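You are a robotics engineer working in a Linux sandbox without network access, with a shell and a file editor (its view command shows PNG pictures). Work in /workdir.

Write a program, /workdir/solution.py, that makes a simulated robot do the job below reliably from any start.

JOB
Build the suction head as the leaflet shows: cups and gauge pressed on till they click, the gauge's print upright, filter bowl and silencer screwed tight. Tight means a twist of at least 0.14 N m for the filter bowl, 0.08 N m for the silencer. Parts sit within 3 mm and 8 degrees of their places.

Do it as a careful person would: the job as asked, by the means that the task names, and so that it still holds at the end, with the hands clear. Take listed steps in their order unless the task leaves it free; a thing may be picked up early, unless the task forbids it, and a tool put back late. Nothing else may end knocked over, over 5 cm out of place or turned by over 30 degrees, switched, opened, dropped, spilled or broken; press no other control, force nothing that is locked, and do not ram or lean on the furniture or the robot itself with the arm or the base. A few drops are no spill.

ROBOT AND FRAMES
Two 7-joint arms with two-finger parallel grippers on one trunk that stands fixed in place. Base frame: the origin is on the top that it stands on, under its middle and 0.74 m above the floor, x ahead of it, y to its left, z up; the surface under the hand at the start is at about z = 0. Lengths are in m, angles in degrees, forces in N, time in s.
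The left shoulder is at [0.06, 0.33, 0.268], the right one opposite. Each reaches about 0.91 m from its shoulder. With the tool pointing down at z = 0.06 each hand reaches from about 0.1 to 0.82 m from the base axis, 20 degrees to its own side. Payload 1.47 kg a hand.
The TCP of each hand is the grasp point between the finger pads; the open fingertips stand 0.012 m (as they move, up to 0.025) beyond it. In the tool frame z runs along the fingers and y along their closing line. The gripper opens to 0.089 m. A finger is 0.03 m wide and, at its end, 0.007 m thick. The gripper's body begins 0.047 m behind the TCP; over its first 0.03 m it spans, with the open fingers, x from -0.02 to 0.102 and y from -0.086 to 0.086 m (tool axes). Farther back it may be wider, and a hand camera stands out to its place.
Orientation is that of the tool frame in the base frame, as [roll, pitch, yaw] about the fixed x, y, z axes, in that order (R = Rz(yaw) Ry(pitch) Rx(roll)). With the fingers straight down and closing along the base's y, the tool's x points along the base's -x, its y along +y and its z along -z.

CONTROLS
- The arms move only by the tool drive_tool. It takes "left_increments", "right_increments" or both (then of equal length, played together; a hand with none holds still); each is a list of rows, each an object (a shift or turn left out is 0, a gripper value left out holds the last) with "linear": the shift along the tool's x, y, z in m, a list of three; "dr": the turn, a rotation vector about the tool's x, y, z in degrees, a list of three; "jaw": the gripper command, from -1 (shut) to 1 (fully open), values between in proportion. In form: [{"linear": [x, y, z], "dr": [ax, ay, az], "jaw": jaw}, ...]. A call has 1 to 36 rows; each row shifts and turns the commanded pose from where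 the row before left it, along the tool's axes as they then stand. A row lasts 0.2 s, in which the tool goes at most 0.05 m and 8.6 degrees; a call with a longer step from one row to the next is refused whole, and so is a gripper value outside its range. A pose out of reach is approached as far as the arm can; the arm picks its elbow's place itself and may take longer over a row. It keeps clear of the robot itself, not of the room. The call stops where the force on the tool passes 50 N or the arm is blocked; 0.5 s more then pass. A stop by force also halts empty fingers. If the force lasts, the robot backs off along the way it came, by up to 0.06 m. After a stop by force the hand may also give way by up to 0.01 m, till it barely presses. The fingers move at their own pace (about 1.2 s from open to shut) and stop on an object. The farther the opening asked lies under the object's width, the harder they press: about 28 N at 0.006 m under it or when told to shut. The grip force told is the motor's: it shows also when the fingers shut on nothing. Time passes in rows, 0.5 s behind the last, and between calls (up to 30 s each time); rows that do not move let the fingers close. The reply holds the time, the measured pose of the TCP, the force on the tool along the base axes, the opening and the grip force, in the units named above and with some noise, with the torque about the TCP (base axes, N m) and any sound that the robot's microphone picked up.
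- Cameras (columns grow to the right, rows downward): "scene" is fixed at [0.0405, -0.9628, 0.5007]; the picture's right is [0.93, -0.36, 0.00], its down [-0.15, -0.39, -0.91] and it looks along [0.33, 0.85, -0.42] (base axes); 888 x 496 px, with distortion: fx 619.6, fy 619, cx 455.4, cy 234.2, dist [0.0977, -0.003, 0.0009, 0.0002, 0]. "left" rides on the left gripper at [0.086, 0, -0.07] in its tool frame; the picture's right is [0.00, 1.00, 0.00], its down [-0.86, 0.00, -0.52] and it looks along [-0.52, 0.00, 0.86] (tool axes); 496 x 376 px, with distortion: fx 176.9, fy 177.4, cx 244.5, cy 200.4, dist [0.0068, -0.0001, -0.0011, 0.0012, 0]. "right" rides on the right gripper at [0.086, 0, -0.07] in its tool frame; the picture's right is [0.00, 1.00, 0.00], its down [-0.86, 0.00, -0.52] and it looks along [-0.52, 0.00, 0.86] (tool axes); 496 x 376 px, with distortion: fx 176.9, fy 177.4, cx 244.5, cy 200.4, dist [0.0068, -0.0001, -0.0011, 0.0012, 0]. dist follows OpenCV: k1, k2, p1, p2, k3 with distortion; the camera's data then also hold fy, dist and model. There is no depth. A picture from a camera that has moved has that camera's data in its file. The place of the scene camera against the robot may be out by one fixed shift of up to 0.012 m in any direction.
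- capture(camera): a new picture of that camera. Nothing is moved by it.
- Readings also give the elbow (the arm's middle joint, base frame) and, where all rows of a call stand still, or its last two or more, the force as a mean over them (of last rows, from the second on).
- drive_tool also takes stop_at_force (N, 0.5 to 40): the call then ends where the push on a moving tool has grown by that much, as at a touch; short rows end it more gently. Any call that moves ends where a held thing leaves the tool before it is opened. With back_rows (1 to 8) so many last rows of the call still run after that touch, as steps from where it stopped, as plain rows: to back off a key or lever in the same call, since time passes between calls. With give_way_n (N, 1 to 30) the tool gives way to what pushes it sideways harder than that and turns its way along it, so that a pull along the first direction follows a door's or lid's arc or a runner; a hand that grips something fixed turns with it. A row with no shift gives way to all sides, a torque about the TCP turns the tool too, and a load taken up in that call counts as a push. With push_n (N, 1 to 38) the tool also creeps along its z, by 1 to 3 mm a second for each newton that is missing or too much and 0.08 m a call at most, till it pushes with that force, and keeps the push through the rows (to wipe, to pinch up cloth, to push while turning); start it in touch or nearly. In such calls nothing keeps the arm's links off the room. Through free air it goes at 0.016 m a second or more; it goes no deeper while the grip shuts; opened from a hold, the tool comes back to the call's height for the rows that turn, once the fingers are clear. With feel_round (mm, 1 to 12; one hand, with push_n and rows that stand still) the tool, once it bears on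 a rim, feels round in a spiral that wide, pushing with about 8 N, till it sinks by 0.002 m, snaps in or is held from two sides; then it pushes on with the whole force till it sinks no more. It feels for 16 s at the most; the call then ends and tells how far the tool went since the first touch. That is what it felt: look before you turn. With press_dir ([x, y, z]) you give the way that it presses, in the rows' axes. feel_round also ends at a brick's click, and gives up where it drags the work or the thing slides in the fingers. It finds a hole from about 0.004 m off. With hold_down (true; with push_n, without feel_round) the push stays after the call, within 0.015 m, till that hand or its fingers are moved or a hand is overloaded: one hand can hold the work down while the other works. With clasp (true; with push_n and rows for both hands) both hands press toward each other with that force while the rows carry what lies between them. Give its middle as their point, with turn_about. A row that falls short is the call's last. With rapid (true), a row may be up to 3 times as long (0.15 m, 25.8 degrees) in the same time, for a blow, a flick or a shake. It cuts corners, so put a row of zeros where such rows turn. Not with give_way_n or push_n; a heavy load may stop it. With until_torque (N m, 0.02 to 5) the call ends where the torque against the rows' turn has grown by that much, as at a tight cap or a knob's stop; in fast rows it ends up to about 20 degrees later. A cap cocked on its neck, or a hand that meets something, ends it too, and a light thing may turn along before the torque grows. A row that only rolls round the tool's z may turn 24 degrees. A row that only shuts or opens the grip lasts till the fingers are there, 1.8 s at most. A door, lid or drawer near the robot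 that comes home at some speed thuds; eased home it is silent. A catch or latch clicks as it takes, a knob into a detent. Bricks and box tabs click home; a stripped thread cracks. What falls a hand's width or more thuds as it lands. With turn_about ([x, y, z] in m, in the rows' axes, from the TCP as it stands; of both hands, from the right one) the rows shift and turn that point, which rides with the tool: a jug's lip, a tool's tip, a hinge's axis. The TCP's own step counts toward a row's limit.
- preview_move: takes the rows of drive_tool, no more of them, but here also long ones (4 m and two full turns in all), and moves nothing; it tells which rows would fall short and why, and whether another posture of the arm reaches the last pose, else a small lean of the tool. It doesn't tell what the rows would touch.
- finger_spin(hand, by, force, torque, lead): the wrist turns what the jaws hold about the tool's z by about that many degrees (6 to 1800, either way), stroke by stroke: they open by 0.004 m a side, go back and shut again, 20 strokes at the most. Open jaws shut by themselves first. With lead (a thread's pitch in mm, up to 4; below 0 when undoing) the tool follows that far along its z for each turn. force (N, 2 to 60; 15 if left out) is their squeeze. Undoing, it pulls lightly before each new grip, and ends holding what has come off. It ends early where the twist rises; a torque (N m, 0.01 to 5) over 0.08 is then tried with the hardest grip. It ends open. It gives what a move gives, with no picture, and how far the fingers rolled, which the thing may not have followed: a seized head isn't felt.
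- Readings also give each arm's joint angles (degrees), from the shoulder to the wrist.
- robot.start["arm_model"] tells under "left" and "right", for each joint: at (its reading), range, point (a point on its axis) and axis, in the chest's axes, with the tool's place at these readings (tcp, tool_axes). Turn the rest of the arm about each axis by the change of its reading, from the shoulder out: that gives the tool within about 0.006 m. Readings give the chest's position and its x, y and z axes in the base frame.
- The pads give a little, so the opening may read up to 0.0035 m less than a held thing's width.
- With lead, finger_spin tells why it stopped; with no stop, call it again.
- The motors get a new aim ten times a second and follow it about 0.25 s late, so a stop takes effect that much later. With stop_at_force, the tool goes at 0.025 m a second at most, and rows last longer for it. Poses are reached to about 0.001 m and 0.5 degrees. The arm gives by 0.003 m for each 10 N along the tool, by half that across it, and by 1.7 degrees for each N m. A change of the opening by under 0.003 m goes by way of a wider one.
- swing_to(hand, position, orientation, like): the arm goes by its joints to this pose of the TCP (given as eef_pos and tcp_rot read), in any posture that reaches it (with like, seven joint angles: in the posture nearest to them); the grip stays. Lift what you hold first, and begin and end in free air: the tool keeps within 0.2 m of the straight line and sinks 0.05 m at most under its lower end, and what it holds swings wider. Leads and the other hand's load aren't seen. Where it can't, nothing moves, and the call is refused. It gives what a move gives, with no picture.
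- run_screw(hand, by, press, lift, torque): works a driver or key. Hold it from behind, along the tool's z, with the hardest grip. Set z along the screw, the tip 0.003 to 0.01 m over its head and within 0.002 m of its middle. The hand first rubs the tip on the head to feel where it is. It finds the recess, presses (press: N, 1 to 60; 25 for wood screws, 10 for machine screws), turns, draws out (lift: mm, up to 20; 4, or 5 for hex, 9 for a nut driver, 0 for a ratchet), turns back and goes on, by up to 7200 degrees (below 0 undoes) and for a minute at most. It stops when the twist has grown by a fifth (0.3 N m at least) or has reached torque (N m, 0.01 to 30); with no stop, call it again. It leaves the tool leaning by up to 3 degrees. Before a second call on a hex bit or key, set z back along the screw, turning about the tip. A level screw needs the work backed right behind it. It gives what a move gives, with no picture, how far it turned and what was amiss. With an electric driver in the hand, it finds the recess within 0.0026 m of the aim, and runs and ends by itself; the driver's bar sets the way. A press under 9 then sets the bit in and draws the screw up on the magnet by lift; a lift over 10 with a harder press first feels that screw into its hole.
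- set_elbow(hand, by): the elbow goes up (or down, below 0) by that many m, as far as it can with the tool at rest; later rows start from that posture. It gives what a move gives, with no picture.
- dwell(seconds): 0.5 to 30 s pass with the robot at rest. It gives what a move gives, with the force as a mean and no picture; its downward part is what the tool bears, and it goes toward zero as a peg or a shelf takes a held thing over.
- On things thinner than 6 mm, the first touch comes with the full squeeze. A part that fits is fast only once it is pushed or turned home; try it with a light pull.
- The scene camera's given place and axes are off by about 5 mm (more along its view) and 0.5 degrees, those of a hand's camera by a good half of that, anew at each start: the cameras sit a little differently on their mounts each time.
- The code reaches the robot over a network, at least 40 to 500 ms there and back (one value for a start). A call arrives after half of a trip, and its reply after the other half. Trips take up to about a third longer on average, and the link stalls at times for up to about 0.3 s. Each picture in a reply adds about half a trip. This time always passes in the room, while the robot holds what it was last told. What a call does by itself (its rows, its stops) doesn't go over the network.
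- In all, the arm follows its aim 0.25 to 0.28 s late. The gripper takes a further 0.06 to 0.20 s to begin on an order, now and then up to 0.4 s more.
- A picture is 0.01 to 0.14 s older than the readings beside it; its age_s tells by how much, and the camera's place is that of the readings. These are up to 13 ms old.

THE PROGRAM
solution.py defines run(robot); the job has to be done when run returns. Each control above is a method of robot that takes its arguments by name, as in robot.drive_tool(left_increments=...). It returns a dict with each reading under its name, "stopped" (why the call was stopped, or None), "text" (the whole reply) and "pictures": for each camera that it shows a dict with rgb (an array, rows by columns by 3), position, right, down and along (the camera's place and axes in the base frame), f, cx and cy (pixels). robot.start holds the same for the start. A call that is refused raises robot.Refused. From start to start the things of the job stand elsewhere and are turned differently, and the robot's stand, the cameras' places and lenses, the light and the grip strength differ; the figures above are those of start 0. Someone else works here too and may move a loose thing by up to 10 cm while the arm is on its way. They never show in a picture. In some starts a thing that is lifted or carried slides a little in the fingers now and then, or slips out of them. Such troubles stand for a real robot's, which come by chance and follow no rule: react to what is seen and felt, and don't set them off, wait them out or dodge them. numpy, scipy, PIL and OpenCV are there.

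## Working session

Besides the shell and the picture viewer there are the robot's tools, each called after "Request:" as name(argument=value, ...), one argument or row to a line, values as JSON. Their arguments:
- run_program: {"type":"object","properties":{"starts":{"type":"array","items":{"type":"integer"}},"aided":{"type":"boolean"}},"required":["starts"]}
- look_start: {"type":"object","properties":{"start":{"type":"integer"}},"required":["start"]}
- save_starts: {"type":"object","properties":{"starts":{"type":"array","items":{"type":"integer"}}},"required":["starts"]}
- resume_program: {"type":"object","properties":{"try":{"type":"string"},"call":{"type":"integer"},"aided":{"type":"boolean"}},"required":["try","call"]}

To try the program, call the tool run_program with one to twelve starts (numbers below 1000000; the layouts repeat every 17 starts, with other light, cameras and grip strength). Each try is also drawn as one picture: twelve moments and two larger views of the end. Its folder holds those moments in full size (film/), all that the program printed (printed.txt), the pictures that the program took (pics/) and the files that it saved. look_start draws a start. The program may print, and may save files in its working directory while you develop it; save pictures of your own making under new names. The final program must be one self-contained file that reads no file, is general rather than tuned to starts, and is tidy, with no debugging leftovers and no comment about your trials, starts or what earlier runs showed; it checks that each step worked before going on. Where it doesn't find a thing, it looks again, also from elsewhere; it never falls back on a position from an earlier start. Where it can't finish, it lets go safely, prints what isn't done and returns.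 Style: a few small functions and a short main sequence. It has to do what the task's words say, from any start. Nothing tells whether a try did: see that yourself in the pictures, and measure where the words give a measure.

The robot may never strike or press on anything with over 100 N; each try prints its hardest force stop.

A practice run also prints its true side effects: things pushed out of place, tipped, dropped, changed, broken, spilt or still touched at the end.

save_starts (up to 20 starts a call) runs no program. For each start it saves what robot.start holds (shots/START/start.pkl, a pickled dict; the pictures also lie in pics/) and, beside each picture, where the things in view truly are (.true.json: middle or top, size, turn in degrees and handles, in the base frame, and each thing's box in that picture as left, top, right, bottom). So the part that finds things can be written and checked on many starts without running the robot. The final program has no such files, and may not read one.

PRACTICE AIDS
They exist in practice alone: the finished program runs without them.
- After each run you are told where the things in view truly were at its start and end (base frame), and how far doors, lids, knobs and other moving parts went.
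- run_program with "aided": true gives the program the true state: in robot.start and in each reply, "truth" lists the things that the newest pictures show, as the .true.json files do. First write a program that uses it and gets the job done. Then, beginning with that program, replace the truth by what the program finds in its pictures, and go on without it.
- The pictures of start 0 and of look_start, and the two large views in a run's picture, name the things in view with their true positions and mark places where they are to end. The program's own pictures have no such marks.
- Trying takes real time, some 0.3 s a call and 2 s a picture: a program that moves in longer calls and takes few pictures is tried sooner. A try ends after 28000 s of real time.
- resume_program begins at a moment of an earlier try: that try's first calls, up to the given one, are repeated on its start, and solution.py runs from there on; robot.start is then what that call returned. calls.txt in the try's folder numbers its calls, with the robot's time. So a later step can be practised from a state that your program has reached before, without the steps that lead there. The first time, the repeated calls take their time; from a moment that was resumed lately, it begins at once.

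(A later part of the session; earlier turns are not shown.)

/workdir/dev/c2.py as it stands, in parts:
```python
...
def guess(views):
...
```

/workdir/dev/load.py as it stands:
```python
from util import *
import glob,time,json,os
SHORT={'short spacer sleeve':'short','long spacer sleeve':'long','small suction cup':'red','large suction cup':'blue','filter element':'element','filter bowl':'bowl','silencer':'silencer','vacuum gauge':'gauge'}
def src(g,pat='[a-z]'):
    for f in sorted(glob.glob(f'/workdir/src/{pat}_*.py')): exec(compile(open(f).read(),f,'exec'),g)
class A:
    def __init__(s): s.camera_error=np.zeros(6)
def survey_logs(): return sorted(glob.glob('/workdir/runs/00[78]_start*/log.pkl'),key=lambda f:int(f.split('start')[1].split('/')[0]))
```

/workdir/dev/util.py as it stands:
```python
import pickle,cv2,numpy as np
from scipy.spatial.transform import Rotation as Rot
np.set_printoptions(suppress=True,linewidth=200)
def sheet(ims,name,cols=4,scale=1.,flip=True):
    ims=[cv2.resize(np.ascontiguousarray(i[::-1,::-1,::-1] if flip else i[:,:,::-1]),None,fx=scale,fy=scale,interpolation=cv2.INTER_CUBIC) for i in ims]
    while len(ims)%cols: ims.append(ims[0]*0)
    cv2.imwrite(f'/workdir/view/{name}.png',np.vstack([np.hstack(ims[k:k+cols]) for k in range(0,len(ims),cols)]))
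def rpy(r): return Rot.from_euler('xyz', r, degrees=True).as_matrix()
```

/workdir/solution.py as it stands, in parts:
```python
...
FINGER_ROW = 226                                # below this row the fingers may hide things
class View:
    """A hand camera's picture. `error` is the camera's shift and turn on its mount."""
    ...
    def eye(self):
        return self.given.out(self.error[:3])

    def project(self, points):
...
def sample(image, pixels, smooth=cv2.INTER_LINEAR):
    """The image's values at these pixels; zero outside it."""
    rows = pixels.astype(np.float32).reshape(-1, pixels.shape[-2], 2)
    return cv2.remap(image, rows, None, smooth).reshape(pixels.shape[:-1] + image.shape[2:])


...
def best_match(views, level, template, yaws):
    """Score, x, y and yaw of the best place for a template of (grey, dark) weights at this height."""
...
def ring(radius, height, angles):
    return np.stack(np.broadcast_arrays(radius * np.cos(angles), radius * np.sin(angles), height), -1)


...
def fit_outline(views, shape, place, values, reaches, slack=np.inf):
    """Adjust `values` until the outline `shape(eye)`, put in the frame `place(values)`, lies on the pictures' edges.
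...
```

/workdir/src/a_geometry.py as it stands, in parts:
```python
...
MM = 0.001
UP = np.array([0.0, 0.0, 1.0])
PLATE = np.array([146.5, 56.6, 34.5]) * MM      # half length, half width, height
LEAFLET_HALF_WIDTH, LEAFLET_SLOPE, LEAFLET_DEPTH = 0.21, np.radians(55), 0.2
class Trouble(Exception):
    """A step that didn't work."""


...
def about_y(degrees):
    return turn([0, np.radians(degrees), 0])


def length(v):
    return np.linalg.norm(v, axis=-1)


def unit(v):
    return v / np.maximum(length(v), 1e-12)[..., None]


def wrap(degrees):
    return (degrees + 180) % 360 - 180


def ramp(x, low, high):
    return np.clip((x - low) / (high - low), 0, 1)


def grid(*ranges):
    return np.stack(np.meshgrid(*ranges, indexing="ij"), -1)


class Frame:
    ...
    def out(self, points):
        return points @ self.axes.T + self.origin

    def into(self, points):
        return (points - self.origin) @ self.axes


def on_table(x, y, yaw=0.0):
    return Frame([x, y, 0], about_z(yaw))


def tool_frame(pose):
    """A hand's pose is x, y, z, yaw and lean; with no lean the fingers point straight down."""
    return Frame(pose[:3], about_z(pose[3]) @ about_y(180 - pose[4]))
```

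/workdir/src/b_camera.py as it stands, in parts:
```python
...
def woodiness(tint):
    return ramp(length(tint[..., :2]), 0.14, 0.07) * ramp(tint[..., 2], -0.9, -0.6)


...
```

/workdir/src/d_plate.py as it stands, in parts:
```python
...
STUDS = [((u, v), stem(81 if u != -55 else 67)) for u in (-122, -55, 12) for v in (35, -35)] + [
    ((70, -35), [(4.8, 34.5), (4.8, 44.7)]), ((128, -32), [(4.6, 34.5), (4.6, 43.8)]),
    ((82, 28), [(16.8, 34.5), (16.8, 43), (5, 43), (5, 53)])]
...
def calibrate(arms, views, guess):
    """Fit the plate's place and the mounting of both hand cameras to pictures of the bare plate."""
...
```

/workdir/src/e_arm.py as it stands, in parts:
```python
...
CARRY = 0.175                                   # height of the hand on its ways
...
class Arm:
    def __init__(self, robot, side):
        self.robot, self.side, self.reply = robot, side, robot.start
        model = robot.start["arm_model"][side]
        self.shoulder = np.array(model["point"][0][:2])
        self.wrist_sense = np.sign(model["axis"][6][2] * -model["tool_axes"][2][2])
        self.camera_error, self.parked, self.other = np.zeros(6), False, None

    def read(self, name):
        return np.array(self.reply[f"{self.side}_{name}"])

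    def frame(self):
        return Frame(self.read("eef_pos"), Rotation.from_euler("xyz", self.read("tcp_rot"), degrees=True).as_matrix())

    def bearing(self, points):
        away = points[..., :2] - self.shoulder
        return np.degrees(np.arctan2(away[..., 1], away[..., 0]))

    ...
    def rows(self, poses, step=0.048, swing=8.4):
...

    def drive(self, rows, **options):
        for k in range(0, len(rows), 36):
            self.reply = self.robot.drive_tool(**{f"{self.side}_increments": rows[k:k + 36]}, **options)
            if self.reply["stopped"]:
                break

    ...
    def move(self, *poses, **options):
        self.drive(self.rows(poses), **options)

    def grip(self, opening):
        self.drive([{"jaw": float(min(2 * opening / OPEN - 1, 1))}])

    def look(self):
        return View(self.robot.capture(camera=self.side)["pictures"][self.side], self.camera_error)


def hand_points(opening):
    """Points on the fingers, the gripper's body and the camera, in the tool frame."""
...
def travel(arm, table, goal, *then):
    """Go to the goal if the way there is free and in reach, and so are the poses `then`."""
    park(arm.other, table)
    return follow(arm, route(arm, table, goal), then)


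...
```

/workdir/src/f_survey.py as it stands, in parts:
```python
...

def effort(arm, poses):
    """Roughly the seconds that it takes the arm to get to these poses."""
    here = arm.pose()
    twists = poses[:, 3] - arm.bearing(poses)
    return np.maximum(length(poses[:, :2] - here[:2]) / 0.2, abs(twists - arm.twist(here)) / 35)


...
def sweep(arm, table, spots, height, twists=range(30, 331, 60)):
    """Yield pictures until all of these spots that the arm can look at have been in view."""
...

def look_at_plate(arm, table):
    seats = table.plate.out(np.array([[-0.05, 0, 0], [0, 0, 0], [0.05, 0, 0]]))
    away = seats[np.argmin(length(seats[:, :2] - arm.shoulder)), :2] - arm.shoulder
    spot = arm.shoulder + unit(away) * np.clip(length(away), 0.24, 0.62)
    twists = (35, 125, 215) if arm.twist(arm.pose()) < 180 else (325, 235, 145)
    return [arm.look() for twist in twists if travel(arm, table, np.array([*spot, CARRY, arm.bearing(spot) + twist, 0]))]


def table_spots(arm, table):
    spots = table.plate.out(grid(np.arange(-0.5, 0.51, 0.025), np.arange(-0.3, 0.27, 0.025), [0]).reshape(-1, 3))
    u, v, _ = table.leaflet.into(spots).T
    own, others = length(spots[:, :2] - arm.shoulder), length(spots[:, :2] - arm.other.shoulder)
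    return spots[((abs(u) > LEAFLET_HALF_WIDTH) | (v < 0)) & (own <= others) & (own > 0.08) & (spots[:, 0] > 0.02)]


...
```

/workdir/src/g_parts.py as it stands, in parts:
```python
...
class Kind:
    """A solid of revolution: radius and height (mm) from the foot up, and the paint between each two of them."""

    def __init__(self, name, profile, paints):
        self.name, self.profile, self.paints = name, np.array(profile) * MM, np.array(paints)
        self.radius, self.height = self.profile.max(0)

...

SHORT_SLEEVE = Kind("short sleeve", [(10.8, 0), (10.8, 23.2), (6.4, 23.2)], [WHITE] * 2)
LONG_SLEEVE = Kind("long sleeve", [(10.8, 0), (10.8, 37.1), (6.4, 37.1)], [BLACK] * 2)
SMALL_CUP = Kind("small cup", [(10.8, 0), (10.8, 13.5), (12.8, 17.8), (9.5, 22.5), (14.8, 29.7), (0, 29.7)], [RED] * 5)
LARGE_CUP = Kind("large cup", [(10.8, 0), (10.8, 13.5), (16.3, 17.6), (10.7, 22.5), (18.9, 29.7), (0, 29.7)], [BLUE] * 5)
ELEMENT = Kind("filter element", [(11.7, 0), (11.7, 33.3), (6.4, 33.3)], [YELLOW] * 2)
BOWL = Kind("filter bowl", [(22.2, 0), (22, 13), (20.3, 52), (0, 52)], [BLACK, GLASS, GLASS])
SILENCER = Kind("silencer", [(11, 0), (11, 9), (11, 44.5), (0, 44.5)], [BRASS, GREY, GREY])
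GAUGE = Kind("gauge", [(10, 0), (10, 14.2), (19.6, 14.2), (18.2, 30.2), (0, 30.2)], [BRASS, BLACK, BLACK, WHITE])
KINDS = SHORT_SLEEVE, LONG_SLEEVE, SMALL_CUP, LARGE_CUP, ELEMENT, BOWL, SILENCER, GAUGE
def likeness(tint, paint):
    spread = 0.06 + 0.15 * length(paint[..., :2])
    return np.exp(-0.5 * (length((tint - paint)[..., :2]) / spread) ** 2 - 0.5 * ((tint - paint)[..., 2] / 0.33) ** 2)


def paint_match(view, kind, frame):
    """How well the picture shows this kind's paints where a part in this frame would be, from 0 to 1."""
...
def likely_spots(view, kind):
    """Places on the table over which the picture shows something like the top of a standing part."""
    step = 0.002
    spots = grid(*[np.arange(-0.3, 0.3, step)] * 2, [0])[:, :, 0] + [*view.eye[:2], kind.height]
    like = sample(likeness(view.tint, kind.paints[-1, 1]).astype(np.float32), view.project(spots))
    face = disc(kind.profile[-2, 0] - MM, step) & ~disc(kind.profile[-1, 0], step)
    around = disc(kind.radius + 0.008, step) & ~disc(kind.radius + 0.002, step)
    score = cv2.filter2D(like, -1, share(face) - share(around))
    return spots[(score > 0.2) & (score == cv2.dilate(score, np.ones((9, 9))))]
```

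```bash
cd /workdir/src && python - <<'E'
s=open('g_parts.py').read()
s=s.replace('''    def __init__(self, name, profile, paints):
        self.name, self.profile, self.paints = name, np.array(profile) * MM, np.array(paints)
''','''    def __init__(self, name, pinch, profile, paints):
        self.name, self.profile, self.paints = name, np.array(profile) * MM, np.array(paints)
        self.pinch = UP * pinch * MM            # where the middle of the finger pads goes
''')
for n,p in [('short sleeve',19),('long sleeve',28),('small cup',18),('large cup',18),('filter element',26),('filter bowl',44),('silencer',36),('gauge',22)]:
    s=s.replace(f'Kind("{n}", ',f'Kind("{n}", {p}, ')
s=s.replace('''    spread = 0.06 + 0.15 * length(paint[..., :2])
    return np.exp(-0.5 * (length((tint - paint)[..., :2]) / spread) ** 2 - 0.5 * ((tint - paint)[..., 2] / 0.33) ** 2)
''','''    hue = length((tint - paint)[..., :2]) / (0.06 + 0.15 * length(paint[..., :2]) + 0.08 * ramp(paint[..., 2], -0.5, -1))
    brightness = (np.maximum(tint[..., 2], -1.1) - paint[..., 2]) / 0.38
    return np.exp(-0.5 * (hue ** 2 + brightness ** 2))
''')
s=s.replace("(score > 0.2)","(score > 0.15)")
s+='''def well_seen(view, point):
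    column, row = view.project(point)
    return 20 < column < view.rgb.shape[1] - 20 and 15 < row < FINGER_ROW - 8 and unit(view.eye - point)[2] > 0.6


class Part:
    """A part and its frame: the origin is the middle of its foot, and z runs along its axis."""

    def __init__(self, kind, frame, score=0.0):
        self.kind, self.frame, self.score = kind, frame, score
        self.middle = frame.out(UP * kind.height / 2)

    def refit(self, view, ways=np.eye(3)[:2], reaches=(3, 1.5)):
        """This part, shifted along `ways` to where the picture shows it."""
        def place(shift):
            return Frame(self.frame.origin + shift @ ways, self.frame.axes)

        shift, found = fit_outline([view], self.kind.outline, place, np.zeros(len(ways)), reaches, 0.005)
        return Part(self.kind, place(shift), found * paint_match(view, self.kind, place(shift)))

    def overlaps(self, other):
        return length(self.middle - other.middle) < 0.9 * (self.kind.radius + other.kind.radius)

    def is_gone(self, view):
        top = self.frame.out(ring(0.75 * self.kind.radius, self.kind.height - MM, np.arange(12) * np.pi / 6))
        return well_seen(view, self.middle) and woodiness(sample(view.tint, view.project(top))).mean() > 0.6


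def dial_yaw(view, frame):
    """The direction in which the gauge's print reads, against its frame: the word is below, the needle beside it."""
    angles = np.arange(360)
    face = sample(view.tint, view.project(frame.out(ring(np.arange(4, 14)[:, None] * MM, GAUGE.height, np.radians(angles)))))
    face = (face - np.median(face, (0, 1))).mean(0)

    def along(values, centre, width):
        return np.exp(-0.5 * (wrap(angles - angles[:, None] - centre) / width) ** 2) @ values / width

    return np.argmax(along(face[:, 0], -45, 5) + 0.5 * along(-face[:, 2], -90, 25))


'''
open('g_parts.py','w').write(s)
s=open('f_survey.py').read()
s=s[s.index('def effort'):s.index('def look_at_plate')]
open('i_survey.py','w').write('# ---------------------------------------------------------------- looking round\n\n'+s+'''def table_spots(table):
    """Spots all over the table around the plate."""
    spots = table.plate.out(grid(np.arange(-0.5, 0.51, 0.025), np.arange(-0.3, 0.27, 0.025), [0]).reshape(-1, 3))
    u, v, _ = table.leaflet.into(spots).T
    return spots[((abs(u) > LEAFLET_HALF_WIDTH) | (v < 0)) & (spots[:, 0] > 0.02)]


def own_spots(arm, spots):
    return spots[arm.distance(spots) <= arm.other.distance(spots)]


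def look_at_plate(arm, table):
    """Pictures of the plate from three places, with the camera turned another way at each."""
    twists = (35, 125, 215) if arm.twist(arm.pose()) < 180 else (325, 235, 145)
    for u, twist in zip(np.sign(arm.shoulder[1]) * np.array([0.06, 0, -0.06]), twists):
        away = table.plate.out(np.array([u, 0, 0]))[:2] - arm.shoulder
        spot = arm.shoulder + unit(away) * np.clip(length(away), 0.24, 0.64)
        if travel(arm, table, np.array([*spot, CARRY, arm.bearing(spot) + twist, 0])):
            yield arm.look()


def survey(robot, arms):
    """Find the plate, the leaflet and the loose parts, and calibrate the hand cameras."""
    views = [View(robot.start["pictures"][arm.side], arm.camera_error) for arm in arms]
    score, *guess = best_match(views, PLATE[2], plate_template, range(0, 360, 3))
    score, *foot = best_match(views, 0, leaflet_template, range(guess[2] - 12, guess[2] + 13, 2))
    table, views = Table(on_table(*guess), on_table(*foot), arms), []
    for arm in arms:
        views += look_at_plate(arm, table)
        views += sweep(arm, table, own_spots(arm, table_spots(table)), 0.23)
    table.plate = calibrate(arms, views, guess)
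    for view in views:
        table.notice(view)
    return table


def find(arms, table, kind):
    """The surest loose part of this kind; if none is known, look round for one, each time from elsewhere."""
    def views():
        for height, twists in ((0.2, (60, 180, 300)), (0.26, (120, 240)), (0.18, (90, 150, 210, 270))):
            for arm in sorted(arms, key=lambda arm: arm.parked):
                yield from sweep(arm, table, own_spots(arm, table_spots(table)), height, twists)

    looking = views()
    while not (parts := [part for part in table.loose if part.kind is kind]):
        if (view := next(looking, None)) is None:
            raise Lost(f"no {kind.name} is to be seen")
        table.notice(view)
    return max(parts, key=lambda part: min(part.score, 0.45) - 0.1 * min(arm.distance(part.middle) for arm in arms if not arm.parked or arm.other.parked))


''')
s=open('e_arm.py').read()
s=s.replace('''    def bearing(self, points):''','''    def distance(self, points):
        return length(points[..., :2] - self.shoulder)

    def bearing(self, points):''')
s=s.replace('''    def drive(self, rows, **options):
        for k in range(0, len(rows), 36):
            self.reply = self.robot.drive_tool(**{f"{self.side}_increments": rows[k:k + 36]}, **options)
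''','''    def take(self, reply):
        self.reply = reply
        self.heard += str(reply.get("heard", ""))

    def drive(self, rows, **options):
        for k in range(0, len(rows), 36):
            self.take(self.robot.drive_tool(**{f"{self.side}_increments": rows[k:k + 36]}, **options))
''')
s=s.replace("self.camera_error, self.parked, self.other = np.zeros(6), False, None","self.camera_error, self.parked, self.other, self.heard = np.zeros(6), False, None, \"\"")
s=s.replace('''    def grip(self, opening):''','''    def settle(self, pose, within):
        """Go to a pose nearby and correct the small error with which a move ends."""
        for _ in range(4):
            self.move(pose)
            if length(self.pose()[:2] - pose[:2]) < within:
                break

    def lower(self, depth, force):
        self.drive([{"linear": (self.frame().axes[2] * -depth / 4).tolist()}] * 4, stop_at_force=force)

    def push(self, force, **options):
        self.drive([{}] * 5, push_n=force, **options)

    def grip(self, opening):''')
open('e_arm.py','w').write(s)
s=open('a_geometry.py').read()
s=s.replace('''    """A step that didn't work."""
''','''    """A step that didn't work and may be tried again."""


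class Lost(Exception):
    """The job can't be taken further."""
''')
s=s.replace('''        return (points - self.origin) @ self.axes
''','''        return (points - self.origin) @ self.axes

    def carry(self, frame):
        return Frame(self.out(frame.origin), self.axes @ frame.axes)

    def regard(self, frame):
        return Frame(self.into(frame.origin), self.axes.T @ frame.axes)
''')
s+='''def heading(direction):
    return np.degrees(np.arctan2(direction[..., 1], direction[..., 0]))


'''
open('a_geometry.py','w').write(s)
E
rm f_survey.py
cat > h_table.py <<'E'
# ---------------------------------------------------------------- what is known of the table

SURE = 0.3                                      # the least score of a part that counts as seen


def box_gap(points, half_x, half_y, top):
    x, y, z = np.moveaxis(points, -1, 0)
    return np.max([abs(x) - half_x, abs(y) - half_y, 2 * (z - top)], 0)


def post_gap(points, posts):
    """Gaps to the nearest of some upright cylinders, each given as x, y, radius and top."""
    x, y, z = np.moveaxis(points[..., None], -2, 0)
    return np.maximum(np.hypot(x - posts[:, 0], y - posts[:, 1]) - posts[:, 2], 2 * (z - posts[:, 3])).min(-1, initial=1)


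class Table:
    def __init__(self, plate, leaflet, arms):
        self.plate, self.leaflet, self.loose, self.mounted = plate, leaflet, [], []
        self.robot_posts = np.array([[*arm.shoulder, 0.064, 0.2] for arm in arms] + [[0, 0, 0.05, 0.5]])

    def fixed_gap(self, points):
        """Gaps to the plate, its feet, the leaflet and the wall behind that."""
        on_plate, (u, v, z) = self.plate.into(points), np.moveaxis(self.leaflet.into(points), -1, 0)
        feet = box_gap(abs(on_plate) - [0.1, 0, 0], 0.013, PLATE[1] + 0.026, 0.014)
        leaflet = np.max([abs(u) - LEAFLET_HALF_WIDTH, z * np.cos(LEAFLET_SLOPE) - v * np.sin(LEAFLET_SLOPE), z - 0.27], 0)
        return np.min([box_gap(on_plate, *PLATE), feet, leaflet, LEAFLET_DEPTH - v], 0)

    def posts(self, parts):
        studs = [[*self.plate.out(np.append(spot, 0) * MM)[:2], *np.max(profile, 0) * MM] for spot, profile in STUDS]
        return np.array(studs + [[*part.middle[:2], part.kind.radius, part.middle[2] + part.kind.height / 2] for part in parts])

    def clearance(self, points, but=np.full(3, np.inf)):
        """The least gap between these points and anything on the table but what stands at one spot."""
        posts = self.posts(self.mounted + self.loose)
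        return min(self.fixed_gap(points).min(), post_gap(points, posts[length(posts[:, :2] - but[:2]) > 0.008]).min())

    def hides(self, eye, point):
        ray = np.linspace(point, eye, 60)
        return min(self.fixed_gap(ray).min(), post_gap(ray, np.vstack([self.posts(self.mounted), self.robot_posts])).min()) < 0

    def standing_parts(self, view):
        for kind in KINDS:
            for top in likely_spots(view, kind):
                part = Part(kind, on_table(*top[:2]))
                room = min(self.fixed_gap(part.frame.origin + UP * MM), post_gap(top, self.robot_posts))
                if well_seen(view, part.middle) and room > 0.8 * kind.radius and not self.hides(view.eye, top):
                    yield part.refit(view)

    def notice(self, view):
        """Bring the list of loose parts up to date with a picture."""
        self.loose = [part for part in self.loose if not part.is_gone(view)]
        for part in sorted(self.standing_parts(view), key=lambda part: part.score):
            rivals = [other for other in self.loose if other.overlaps(part)]
            if part.score > SURE and all(part.score > other.score for other in rivals):
                self.loose = [other for other in self.loose if other not in rivals] + [part]


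E
cat > j_job.py <<'E'
# ---------------------------------------------------------------- taking and setting down

PAD = np.array([0, 0, 0.012])                   # the middle of the finger pads in the tool frame
TWISTS = np.arange(15, 346, 15)
NEAR, FAR = 0.19, 0.7                           # an upright hand works between these distances from its shoulder


def opening(kind):
    return 2 * kind.radius + 0.012


def backed(pose, distance):
    return np.array([*tool_frame(pose).out(-UP * distance), *pose[3:]])


def pose_with(held, spot, yaw, lean):
    """The pose that brings a point of the tool frame to a spot."""
    return np.array([*spot - tool_frame([0, 0, 0, yaw, lean]).out(held), yaw, lean])


def awkwardness(arm, table, kind, poses, spot):
    """For each pose at a spot: a cost in seconds for a tight place or a wound-up wrist; infinite if it won't do."""
    hand = hand_points(opening(kind))
    gaps = np.array([table.clearance(tool_frame(pose).out(hand), spot) for pose in poses])
    wrists = arm.distance(np.array([backed(pose, 0.25) for pose in poses]))
    cost = np.maximum(6 - gaps / 0.002, 0) ** 2 + ramp(abs(poses[:, 3] - arm.bearing(poses) - 180), 135, 165) * 4
    return np.where((gaps > 0.002) & (wrists > NEAR) & (wrists < FAR), cost, np.inf)


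def approach(arm, table, poses, costs, back):
    """Go to just behind the cheapest of these poses that is in reach, and return that pose."""
    costs = costs + effort(arm, poses)
    for k in np.argsort(costs)[:30]:
        if costs[k] < np.inf and travel(arm, table, backed(poses[k], back), poses[k]):
            return poses[k]
    return None


def grasps(arm, part, lean):
    pinch = part.frame.out(part.kind.pinch)
    pinch[2] = max(pinch[2], 0.004 + 0.013 * np.cos(np.radians(lean)) + 0.015 * abs(np.sin(np.radians(lean))))
    return np.array([pose_with(PAD, pinch, arm.bearing(pinch) + twist, lean) for twist in TWISTS])


def placings(arm, hold, foot, yaw=None):
    """Poses that stand a held part upright on a spot; with a yaw, the one pose that also turns it so."""
    lean = np.degrees(np.arctan2(-hold.axes[0, 2], -hold.axes[2, 2]))
    twists = TWISTS
    if yaw is not None:
        twists = [(yaw - heading(tool_frame([0, 0, 0, arm.bearing(foot), lean]).carry(hold).axes[:, 0])) % 360]
    return np.array([pose_with(hold.origin, foot, arm.bearing(foot) + twist, lean) for twist in twists])


def look_closely(arm, table, part):
    """The part as a picture from just over it shows it."""
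    view = arm.look()
    fresh = part.refit(view, reaches=(4, 2, 1.25))
    note("close", part.kind.name, fresh.frame.origin * 1000, "score", fresh.score, "shift", (fresh.middle - part.middle) * 1000)
    if part in table.loose:
        table.loose.remove(part)
    table.notice(view)
    if fresh.score < SURE:
        raise Trouble("the part isn't where it was")
    table.loose = [other for other in table.loose if not other.overlaps(fresh)] + [fresh]
    if part.kind is GAUGE:
        fresh.frame = fresh.frame.carry(on_table(0, 0, dial_yaw(view, fresh.frame)))
    return fresh


def take(arm, table, part, grasp):
    """Take the part from just behind this grasp; returns the part's frame in the tool frame."""
    arm.grip(opening(part.kind))
    fresh = look_closely(arm, table, part)
    grasp = grasp + [*(fresh.middle - part.middle), 0, 0]
    if table.clearance(tool_frame(grasp).out(hand_points(opening(part.kind))), fresh.middle) < 0.001:
        raise Trouble("there is no room for the fingers")
    arm.settle(backed(grasp, 0.035), 0.0012)
    arm.move(grasp, stop_at_force=8)
    if length(arm.pose()[:3] - grasp[:3]) > 0.004:
        raise Trouble("the fingers met something")
    arm.grip(0)
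    note("grasp", grasp, "off", (arm.pose() - grasp)[:3] * 1000, "width", arm.read("width") * 1000, arm.read("grip_force"))
    if abs(arm.read("width") - 2 * part.kind.radius) > 0.005:
        raise Trouble("the fingers didn't get the part")
    table.loose.remove(fresh)
    hold = arm.frame().regard(fresh.frame)
    hold.origin[1] = 0
    if grasp[4]:
        arm.move(backed(grasp, 0.075))
    return hold


def let_go(arm, kind):
    arm.grip(opening(kind))
    arm.move(backed(arm.pose(), max(CARRY - arm.pose()[2], 0.02)))


def check_hold(arm, kind, hold):
    """How the part sits in the fingers now, by a picture."""
    if arm.read("width") < 2 * kind.radius - 0.008:
        raise Trouble("the part has slipped out")
    view, tool = arm.look(), arm.frame()

    def place(values):
        x, y, z, tilt = values
        return tool.carry(Frame(PAD + [x, y, z], about_y(tilt)).carry(Frame(hold.origin - PAD, hold.axes)))

    free, found = fit_outline([view], kind.outline, place, np.zeros(4), (4, 2, 1.25), [0.004, 0.002, 0.004, 5])
    values, found2 = fit_outline([view], kind.outline, place, np.zeros(4), (4, 2, 1.25), [0.004, 0.002, 0.0001, 0.1])
    note("hold", free * [1000, 1000, 1000, 1], found, values * [1000, 1000, 1000, 1], found2)
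    return tool.regard(place(values))


def set_aside(arm, table, kind, hold):
    """Stand the held part on a free spot of the table that both hands can work at."""
    spots = table_spots(table)
    room = np.min([table.fixed_gap(spots), post_gap(spots, table.posts(table.loose)), post_gap(spots, table.robot_posts) - 0.05], 0)
    cost = length(spots[:, :2] - arm.pose()[:2]) + 20 * np.maximum(0.08 - room, 0)
    for hand in (arm, arm.other):
        cost += 10 * np.maximum(abs(hand.distance(spots) - 0.44) - 0.17, 0)
    for spot in spots[np.argsort(cost)[:24:3]]:
        poses = placings(arm, hold, spot)
        if approach(arm, table, poses, awkwardness(arm, table, kind, poses, spot), 0.03) is not None:
            break
    else:
        raise Lost(f"there is no place for the {kind.name}")
    arm.lower(arm.frame().out(hold.origin)[2] + 0.004, 3)
    part = Part(kind, Frame(arm.frame().out(hold.origin) * [1, 1, 0]), 1)
    note("aside", part.frame.origin * 1000, arm.pose())
    table.loose.append(part)
    let_go(arm, kind)


# ---------------------------------------------------------------- mounting

class Step:
    """A part's place: on which stud, how high its foot rests and must be to clear the stud (mm), and how it is fixed."""

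    def __init__(self, kind, stud, rest, clear, clicks=False, torque=0.0, pitch=0.0):
        self.kind, self.clicks, self.torque, self.pitch = kind, clicks, torque, pitch
        self.seat, self.stroke = np.array([*STUDS[stud][0], rest]) * MM, (clear - rest) * MM


STEPS = [*[Step(SHORT_SLEEVE, stud, 34.5, 68) for stud in (2, 3)],
         *[Step(LONG_SLEEVE, stud, 34.5, 82) for stud in (0, 1, 4, 5)],
         *[Step(SMALL_CUP, stud, 58, 68, clicks=True) for stud in (2, 3)],
         *[Step(LARGE_CUP, stud, 72, 82, clicks=True) for stud in (0, 1, 4, 5)],
         Step(ELEMENT, 8, 44.5, 54),
         Step(BOWL, 8, 35, 78, torque=0.2, pitch=2),
         Step(SILENCER, 7, 34.5, 45, torque=0.12, pitch=1.5),
         Step(GAUGE, 6, 34.5, 46, clicks=True)]


def print_yaw(table, kind):
    return heading(table.plate.axes[:, 0]) if kind is GAUGE else None


def fetch(arms, table, step):
    """Take a part for this step in a hand that can mount it; one that is awkward to get is first stood elsewhere."""
    kind, seat = step.kind, table.plate.out(step.seat)
    for _ in range(3):
        part = find(arms, table, kind)
        arms = sorted(arms, key=lambda arm: abs(arm.distance(part.middle) - 0.4) + 0.15 * arm.parked)
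        able = [arm for arm in arms if NEAR + 0.02 < arm.distance(seat) < FAR - 0.02]
        for arm, lean in [(arm, 0) for arm in able] + [(arm, lean) for lean in (0, 15, 30, -15, -30) for arm in arms if lean or arm not in able]:
            poses, direct = grasps(arm, part, lean), arm in able and lean == 0
            costs = awkwardness(arm, table, kind, poses, part.middle)
            if direct and kind is GAUGE:
                ends = [placings(arm, tool_frame(pose).regard(part.frame), seat, print_yaw(table, kind))[0] for pose in poses]
                costs += np.minimum(awkwardness(arm, table, kind, np.array(ends), seat), 40)
            if (grasp := approach(arm, table, poses, costs, 0.075)) is not None:
                break
        else:
            table.loose.remove(part)
            raise Trouble("no hand can get at the part")
        hold = take(arm, table, part, grasp)
        if direct:
            poses = placings(arm, hold, seat, print_yaw(table, kind))
            pose = approach(arm, table, poses, awkwardness(arm, table, kind, poses, seat), step.stroke + 0.01)
            if pose is not None:
                return arm, hold, pose
        set_aside(arm, table, kind, hold)
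    raise Trouble("no hand can bring the part to its place")


def insert(arm, step, home):
    """Lower the held part over its stud until it bears, feeling round if it lands on the rim."""
    arm.settle(backed(home, step.stroke + 0.003), 0.0005)
    note("aligned", (arm.pose() - home)[:3] * 1000)
    arm.heard = ""
    arm.lower(arm.pose()[2] - home[2] + 0.003, 5)
    note("lowered", (arm.pose() - home)[:3] * 1000, arm.heard, arm.read("contact_force"), arm.reply["stopped"])
    if arm.pose()[2] - home[2] > (0.009 if step.torque else 0.003):
        arm.push(8, feel_round=4)
        note("felt", (arm.pose() - home)[:3] * 1000, arm.heard, arm.read("contact_force"), arm.reply["stopped"])


def fasten(arm, step, home):
    if step.clicks and "snap" not in arm.heard:
        arm.push(13)
        note("pushed", (arm.pose() - home)[:3] * 1000, arm.heard, arm.read("contact_force"))
    if step.torque:
        arm.push(6)
        note("pushed", (arm.pose() - home)[:3] * 1000, arm.heard, arm.read("contact_force"))
        for _ in range(3):
            arm.take(arm.robot.finger_spin(hand=arm.side, by=1440, torque=step.torque, lead=step.pitch))
            note("spun", (arm.pose() - home)[:3] * 1000, arm.heard, [l for l in arm.reply["text"].split("\n") if l.startswith(("fing", "stro", "stop"))])
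            if "rose to the torque" in arm.reply["text"]:
                break


def mount(arms, table, step):
    kind, seat = step.kind, table.plate.out(step.seat)
    arm, hold, home = fetch(arms, table, step)
    hold = check_hold(arm, kind, hold)
    home = pose_with(hold.origin, seat, home[3], 0)
    note("home", arm.side, home, "twist", arm.twist(home))
    insert(arm, step, home)
    fasten(arm, step, home)
    let_go(arm, kind)
    view = arm.look()
    part = Part(kind, Frame(seat, table.plate.axes)).refit(view, UP[None], (4, 2, 1.25))
    note("seen", (part.frame.origin - seat)[2] * 1000, "score", part.score, dial_yaw(view, part.frame) if kind is GAUGE else "")
    table.mounted.append(part)
    table.notice(view)


def run(robot):
    arms = left, right = Arm(robot, "left"), Arm(robot, "right")
    left.other, right.other = right, left
    table = survey(robot, arms)
    note("loose", [(p.kind.name, round(float(p.score), 2)) for p in table.loose])
    for step in STEPS:
        for _ in range(3):
            try:
                note("STEP", step.kind.name, step.seat * 1000)
                mount(arms, table, step)
                break
            except Trouble as trouble:
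                note("TROUBLE", trouble)
                for arm in arms:
                    if not arm.parked:
                        let_go(arm, step.kind)
            except Lost as trouble:
                note("LOST", trouble)
                break
E
cat > ../dev/recorder.py <<'E'


_run, _rec, _notes = run, None, []


def note(*items):
    def text(x):
        if isinstance(x, (np.ndarray, np.floating, float)):
            x = np.asarray(x, float)
            return str(np.round(x, 2 if abs(x).max() > 1 and x.size != 5 else 3).tolist())
        return str(x)
    _notes.append(f"{len(_rec.calls) if _rec else 0} {_rec.clock if _rec else 0:.0f}s " + " ".join(map(text, items)))


class _Recorder:
    def __init__(self, robot):
        self._robot, self.start, self.Refused, self.calls, self.clock = robot, robot.start, robot.Refused, [], 0

    def __getattr__(self, name):
        def call(**kw):
            try:
                reply = getattr(self._robot, name)(**kw)
            except self.Refused as e:
                self.calls.append((name, kw, {"refused": str(e)}))
                note("REFUSED", name, str(e)[:150])
                raise
            self.calls.append((name, kw, reply))
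            self.clock = reply.get("clock", self.clock)
            if name == "drive_tool" and (reply["stopped"] and len(kw) == 1 or "out of reach" in reply["text"]):
                note("STOPPED", reply["stopped"], "out of reach" in reply["text"])
            if reply.get("heard") not in (None, "snap"):
                note("HEARD", reply["heard"])
            return reply
        return call


def run(robot):
    import pickle
    global _rec
    _rec = _Recorder(robot)
    try:
        _run(_rec)
    finally:
        pickle.dump((robot.start, _rec.calls), open("log.pkl", "wb"))
        open("notes.txt", "w").write("\n".join(_notes) + "\n")
E
sed -i 's/    print("calibrated".*/    note("calibrated", values[:3], values[3:] * 1000, found)/' d_plate.py
cat > ../dev/build.sh <<'E'
cd /workdir && cat src/[a-z]_*.py dev/recorder.py > solution.py && python -c "import solution" && wc -l solution.py
E
sh ../dev/build.sh; cd ../dev; sed -i 's/^class A:/def note(*a): pass\nclass A:/' load.py
cat > det2.py <<'E'
from load import *
src(globals())
D=pickle.load(open('survey.pkl','rb'));K=dict(zip(SHORT,KINDS))
class S: 
    def __init__(s,y): s.shoulder=np.array([.06,y])
T={k.name:[] for k in KINDS};Fa={k.name:[] for k in KINDS};dial=[]
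for n,d in D.items():
    tb=Table(Frame(*d['plate']),on_table(*d['leaf']),[S(.33),S(-.33)]);t0=time.time()
    for h,p in d['pics']:
        v=View(p,d['err'][h]);tb.notice(v)
        for q in tb.standing_parts(v):
            m=[t for t in d['truth'] if K[t['name']] is q.kind and length(q.middle[:2]-t['centre'][:2])<.008]
            (T if m else Fa)[q.kind.name].append((q.score,n,any(length(q.middle[:2]-t['centre'][:2])<.03 for t in d['truth'])))
            if m and q.kind is GAUGE: dial.append(wrap(dial_yaw(v,q.frame)-m[0]['yaw']))
    ok=[q for q in tb.loose if any(K[t['name']] is q.kind and length(q.middle[:2]-t['centre'][:2])<.004 for t in d['truth'])]
    print(n,len(d['truth']),len(ok),'min',round(min(q.score for q in ok),2),'false',[(q.kind.name,q.middle.round(3).tolist(),round(q.score,2)) for q in tb.loose if q not in ok],'missed',[(t['name'],t['centre']) for t in d['truth'] if not any(length(q.middle[:2]-t['centre'][:2])<.004 for q in ok)],round((time.time()-t0)/2,1))
for k in T: print(k,len(T[k]),np.percentile([a[0] for a in T[k]],[0,2,10,50]).round(2),'false near part',np.round(sorted([a[0] for a in Fa[k] if a[2]])[-3:],2),'elsewhere',np.round(sorted([a[0] for a in Fa[k] if not a[2]])[-3:],2))
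print('dial',np.percentile(dial,[0,5,25,50,75,95,100]))
E
python det2.py
```

```text
962 solution.py
1 16 16 min 0.56 false [] missed [] 5.2
2 16 16 min 0.51 false [] missed [] 5.5
3 16 16 min 0.52 false [] missed [] 5.6
4 16 16 min 0.62 false [] missed [] 5.5
5 16 16 min 0.46 false [] missed [] 5.6
6 16 16 min 0.57 false [] missed [] 5.9
7 16 16 min 0.6 false [('long sleeve', [0.444, -0.294, 0.019], np.float64(0.34))] missed [] 4.8
8 16 16 min 0.5 false [] missed [] 6.0
9 16 16 min 0.48 false [] missed [] 5.6
10 16 16 min 0.49 false [] missed [] 6.0
11 16 16 min 0.54 false [] missed [] 5.2
12 16 16 min 0.59 false [] missed [] 5.5
13 16 16 min 0.53 false [] missed [] 6.1
14 16 16 min 0.6 false [] missed [] 5.3
15 16 16 min 0.56 false [] missed [] 5.4
16 16 16 min 0.49 false [] missed [] 5.0
short sleeve 128 [0.28 0.52 0.65 0.76] false near part [0.34 0.35 0.36] elsewhere [0.24 0.24 0.26]
long sleeve 318 [0.14 0.39 0.54 0.74] false near part [0.39 0.4  0.41] elsewhere [0.3  0.34 0.34]
small cup 143 [0.22 0.36 0.47 0.56] false near part [0.07 0.1  0.15] elsewhere []
large cup 292 [0.06 0.25 0.45 0.6 ] false near part [0.09 0.21 0.23] elsewhere []
filter element 78 [0.23 0.39 0.58 0.7 ] false near part [0.08 0.1  0.11] elsewhere []
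filter bowl 60 [0.22 0.27 0.31 0.48] false near part [0.18 0.2  0.21] elsewhere [0.13 0.14 0.14]
silencer 79 [0.1  0.26 0.37 0.54] false near part [0.29 0.29 0.3 ] elsewhere [0.23 0.23 0.24]
gauge 74 [0.37 0.43 0.52 0.63] false near part [0.18 0.2  0.28] elsewhere [0.21 0.22 0.25]
dial [-67.     4.     8.25  10.    12.    16.35 163.  ]
```

```bash
cd /workdir/dev && wc -l ../src/*.py && cat > dial.py <<'E'
from load import *
src(globals())
D=pickle.load(open('survey.pkl','rb'));ims=[]
for n,d in D.items():
    t=[t for t in d['truth'] if t['name']=='vacuum gauge'][0];X=np.array(t['centre'])
    vs=[v for v in [View(p,d['err'][h]) for h,p in d['pics']] if well_seen(v,X)];v=min(vs,key=lambda v:((X-v.eye)@v.given.axes[:,2]))
    q=Part(GAUGE,on_table(*X[:2],t['yaw'])).refit(v)
    G=grid(np.arange(22,-22,-.2),np.arange(-22,22,.2),[30.2])[:,:,0][...,[1,0,2]]*MM
    ims.append(sample(v.rgb,v.project(q.frame.out(G)),cv2.INTER_CUBIC))
    a=np.arange(-90,0,.5);f=sample(v.tint,v.project(q.frame.out(ring(np.arange(5,14)[:,None]*MM,.0302,np.radians(a))))).mean(0)
    print(n,a[f[:,0].argmax()],a[f[:,2].argmin()],end=' | ')
ims.append(np.mean(ims,0))
sheet([i.clip(0,255).astype(np.uint8) for i in ims],'a',6,1.2,False)
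E
python dial.py
```

```text
   83 ../src/a_geometry.py
   91 ../src/b_camera.py
   70 ../src/c_outline.py
   32 ../src/d_plate.py
  142 ../src/e_arm.py
  109 ../src/g_parts.py
   58 ../src/h_table.py
   86 ../src/i_survey.py
  246 ../src/j_job.py
  917 total
1 -34.5 -36.0 | 2 -33.5 -33.5 | 3 -37.0 -90.0 | 4 -34.5 -35.0 | 5 -33.0 -34.5 | 6 -36.5 -35.5 | 7 -43.5 -44.0 | 8 -38.5 -40.0 | 9 -32.5 -35.0 | 10 -37.0 -37.0 | 11 -35.0 -35.0 | 12 -36.0 -36.0 | 13 -34.5 -34.5 | 14 -37.5 -37.5 | 15 -38.0 -40.0 | 16 -35.5 -35.0 | 
```

View /workdir/view/a.png

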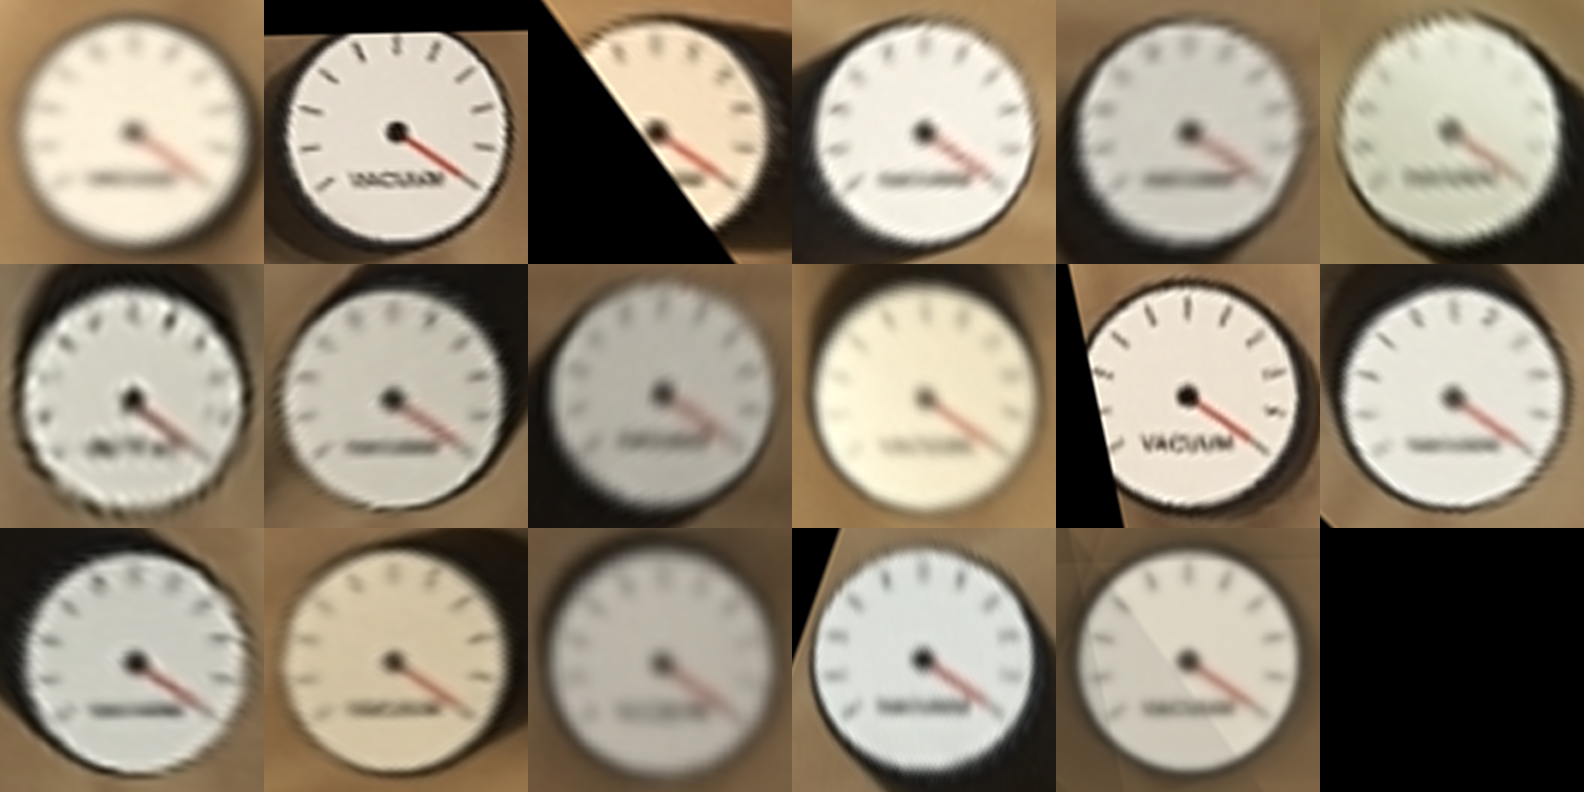

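```bash
cd /workdir/src && python - <<'E'
s=open('g_parts.py').read()
old=s[s.index('def dial_yaw'):]
s=s.replace(old,'''def dial_yaw(view, frame):
    """By how much the gauge's print (ticks, needle and word) is turned against this frame."""
    ticks = ring(15, 0, np.radians(np.arange(-35, 216, 25)))
    needle = ring(np.arange(4, 15), 0, np.radians(-35))
    word = np.linspace([-7, -9.3, 0], [7, -9.3, 0], 11)
    ink = np.vstack([ticks, ticks, word, needle]) * MM + UP * GAUGE.height
    turned = ink @ Rotation.from_rotvec(np.outer(np.radians(np.arange(360)), -UP)).as_matrix()
    tint = sample(view.tint, view.project(frame.out(turned)))
    return np.argmax(2 * tint[:, -len(needle):, 0].sum(1) - np.maximum(tint[..., 2], np.median(tint[..., 2]) - 0.4).sum(1))


''')
s=s.replace('''        return Part(self.kind, place(shift), found * paint_match(view, self.kind, place(shift)))
''','''        frame = place(shift)
        if self.kind is GAUGE:
            frame = frame.carry(on_table(0, 0, dial_yaw(view, frame)))
        return Part(self.kind, frame, found * paint_match(view, self.kind, frame))
''')
open('g_parts.py','w').write(s)
s=open('j_job.py').read()
s=s.replace('''    if part.kind is GAUGE:
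        fresh.frame = fresh.frame.carry(on_table(0, 0, dial_yaw(view, fresh.frame)))
''','')
s=s.replace('''    part = Part(kind, Frame(arm.frame().out(hold.origin) * [1, 1, 0]), 1)
''','''    stood = arm.frame().carry(hold)
    part = Part(kind, on_table(*stood.origin[:2], heading(stood.axes[:, 0])), SURE)
''')
s=s.replace('dial_yaw(view, part.frame) if kind is GAUGE else ""','heading(part.frame.axes[:, 0]) if kind is GAUGE else ""')
open('j_job.py','w').write(s)
E
cd ../dev; sed -i "s/wrap(dial_yaw(v,q.frame)-m\[0\]\['yaw'\])/wrap(heading(q.frame.axes[:,0])-m[0]['yaw'])/" det2.py; python det2.py | tail -1; sh build.sh
```

```text
dial [-91.    -2.35  -1.     0.     0.     1.     4.  ]
963 solution.py
```

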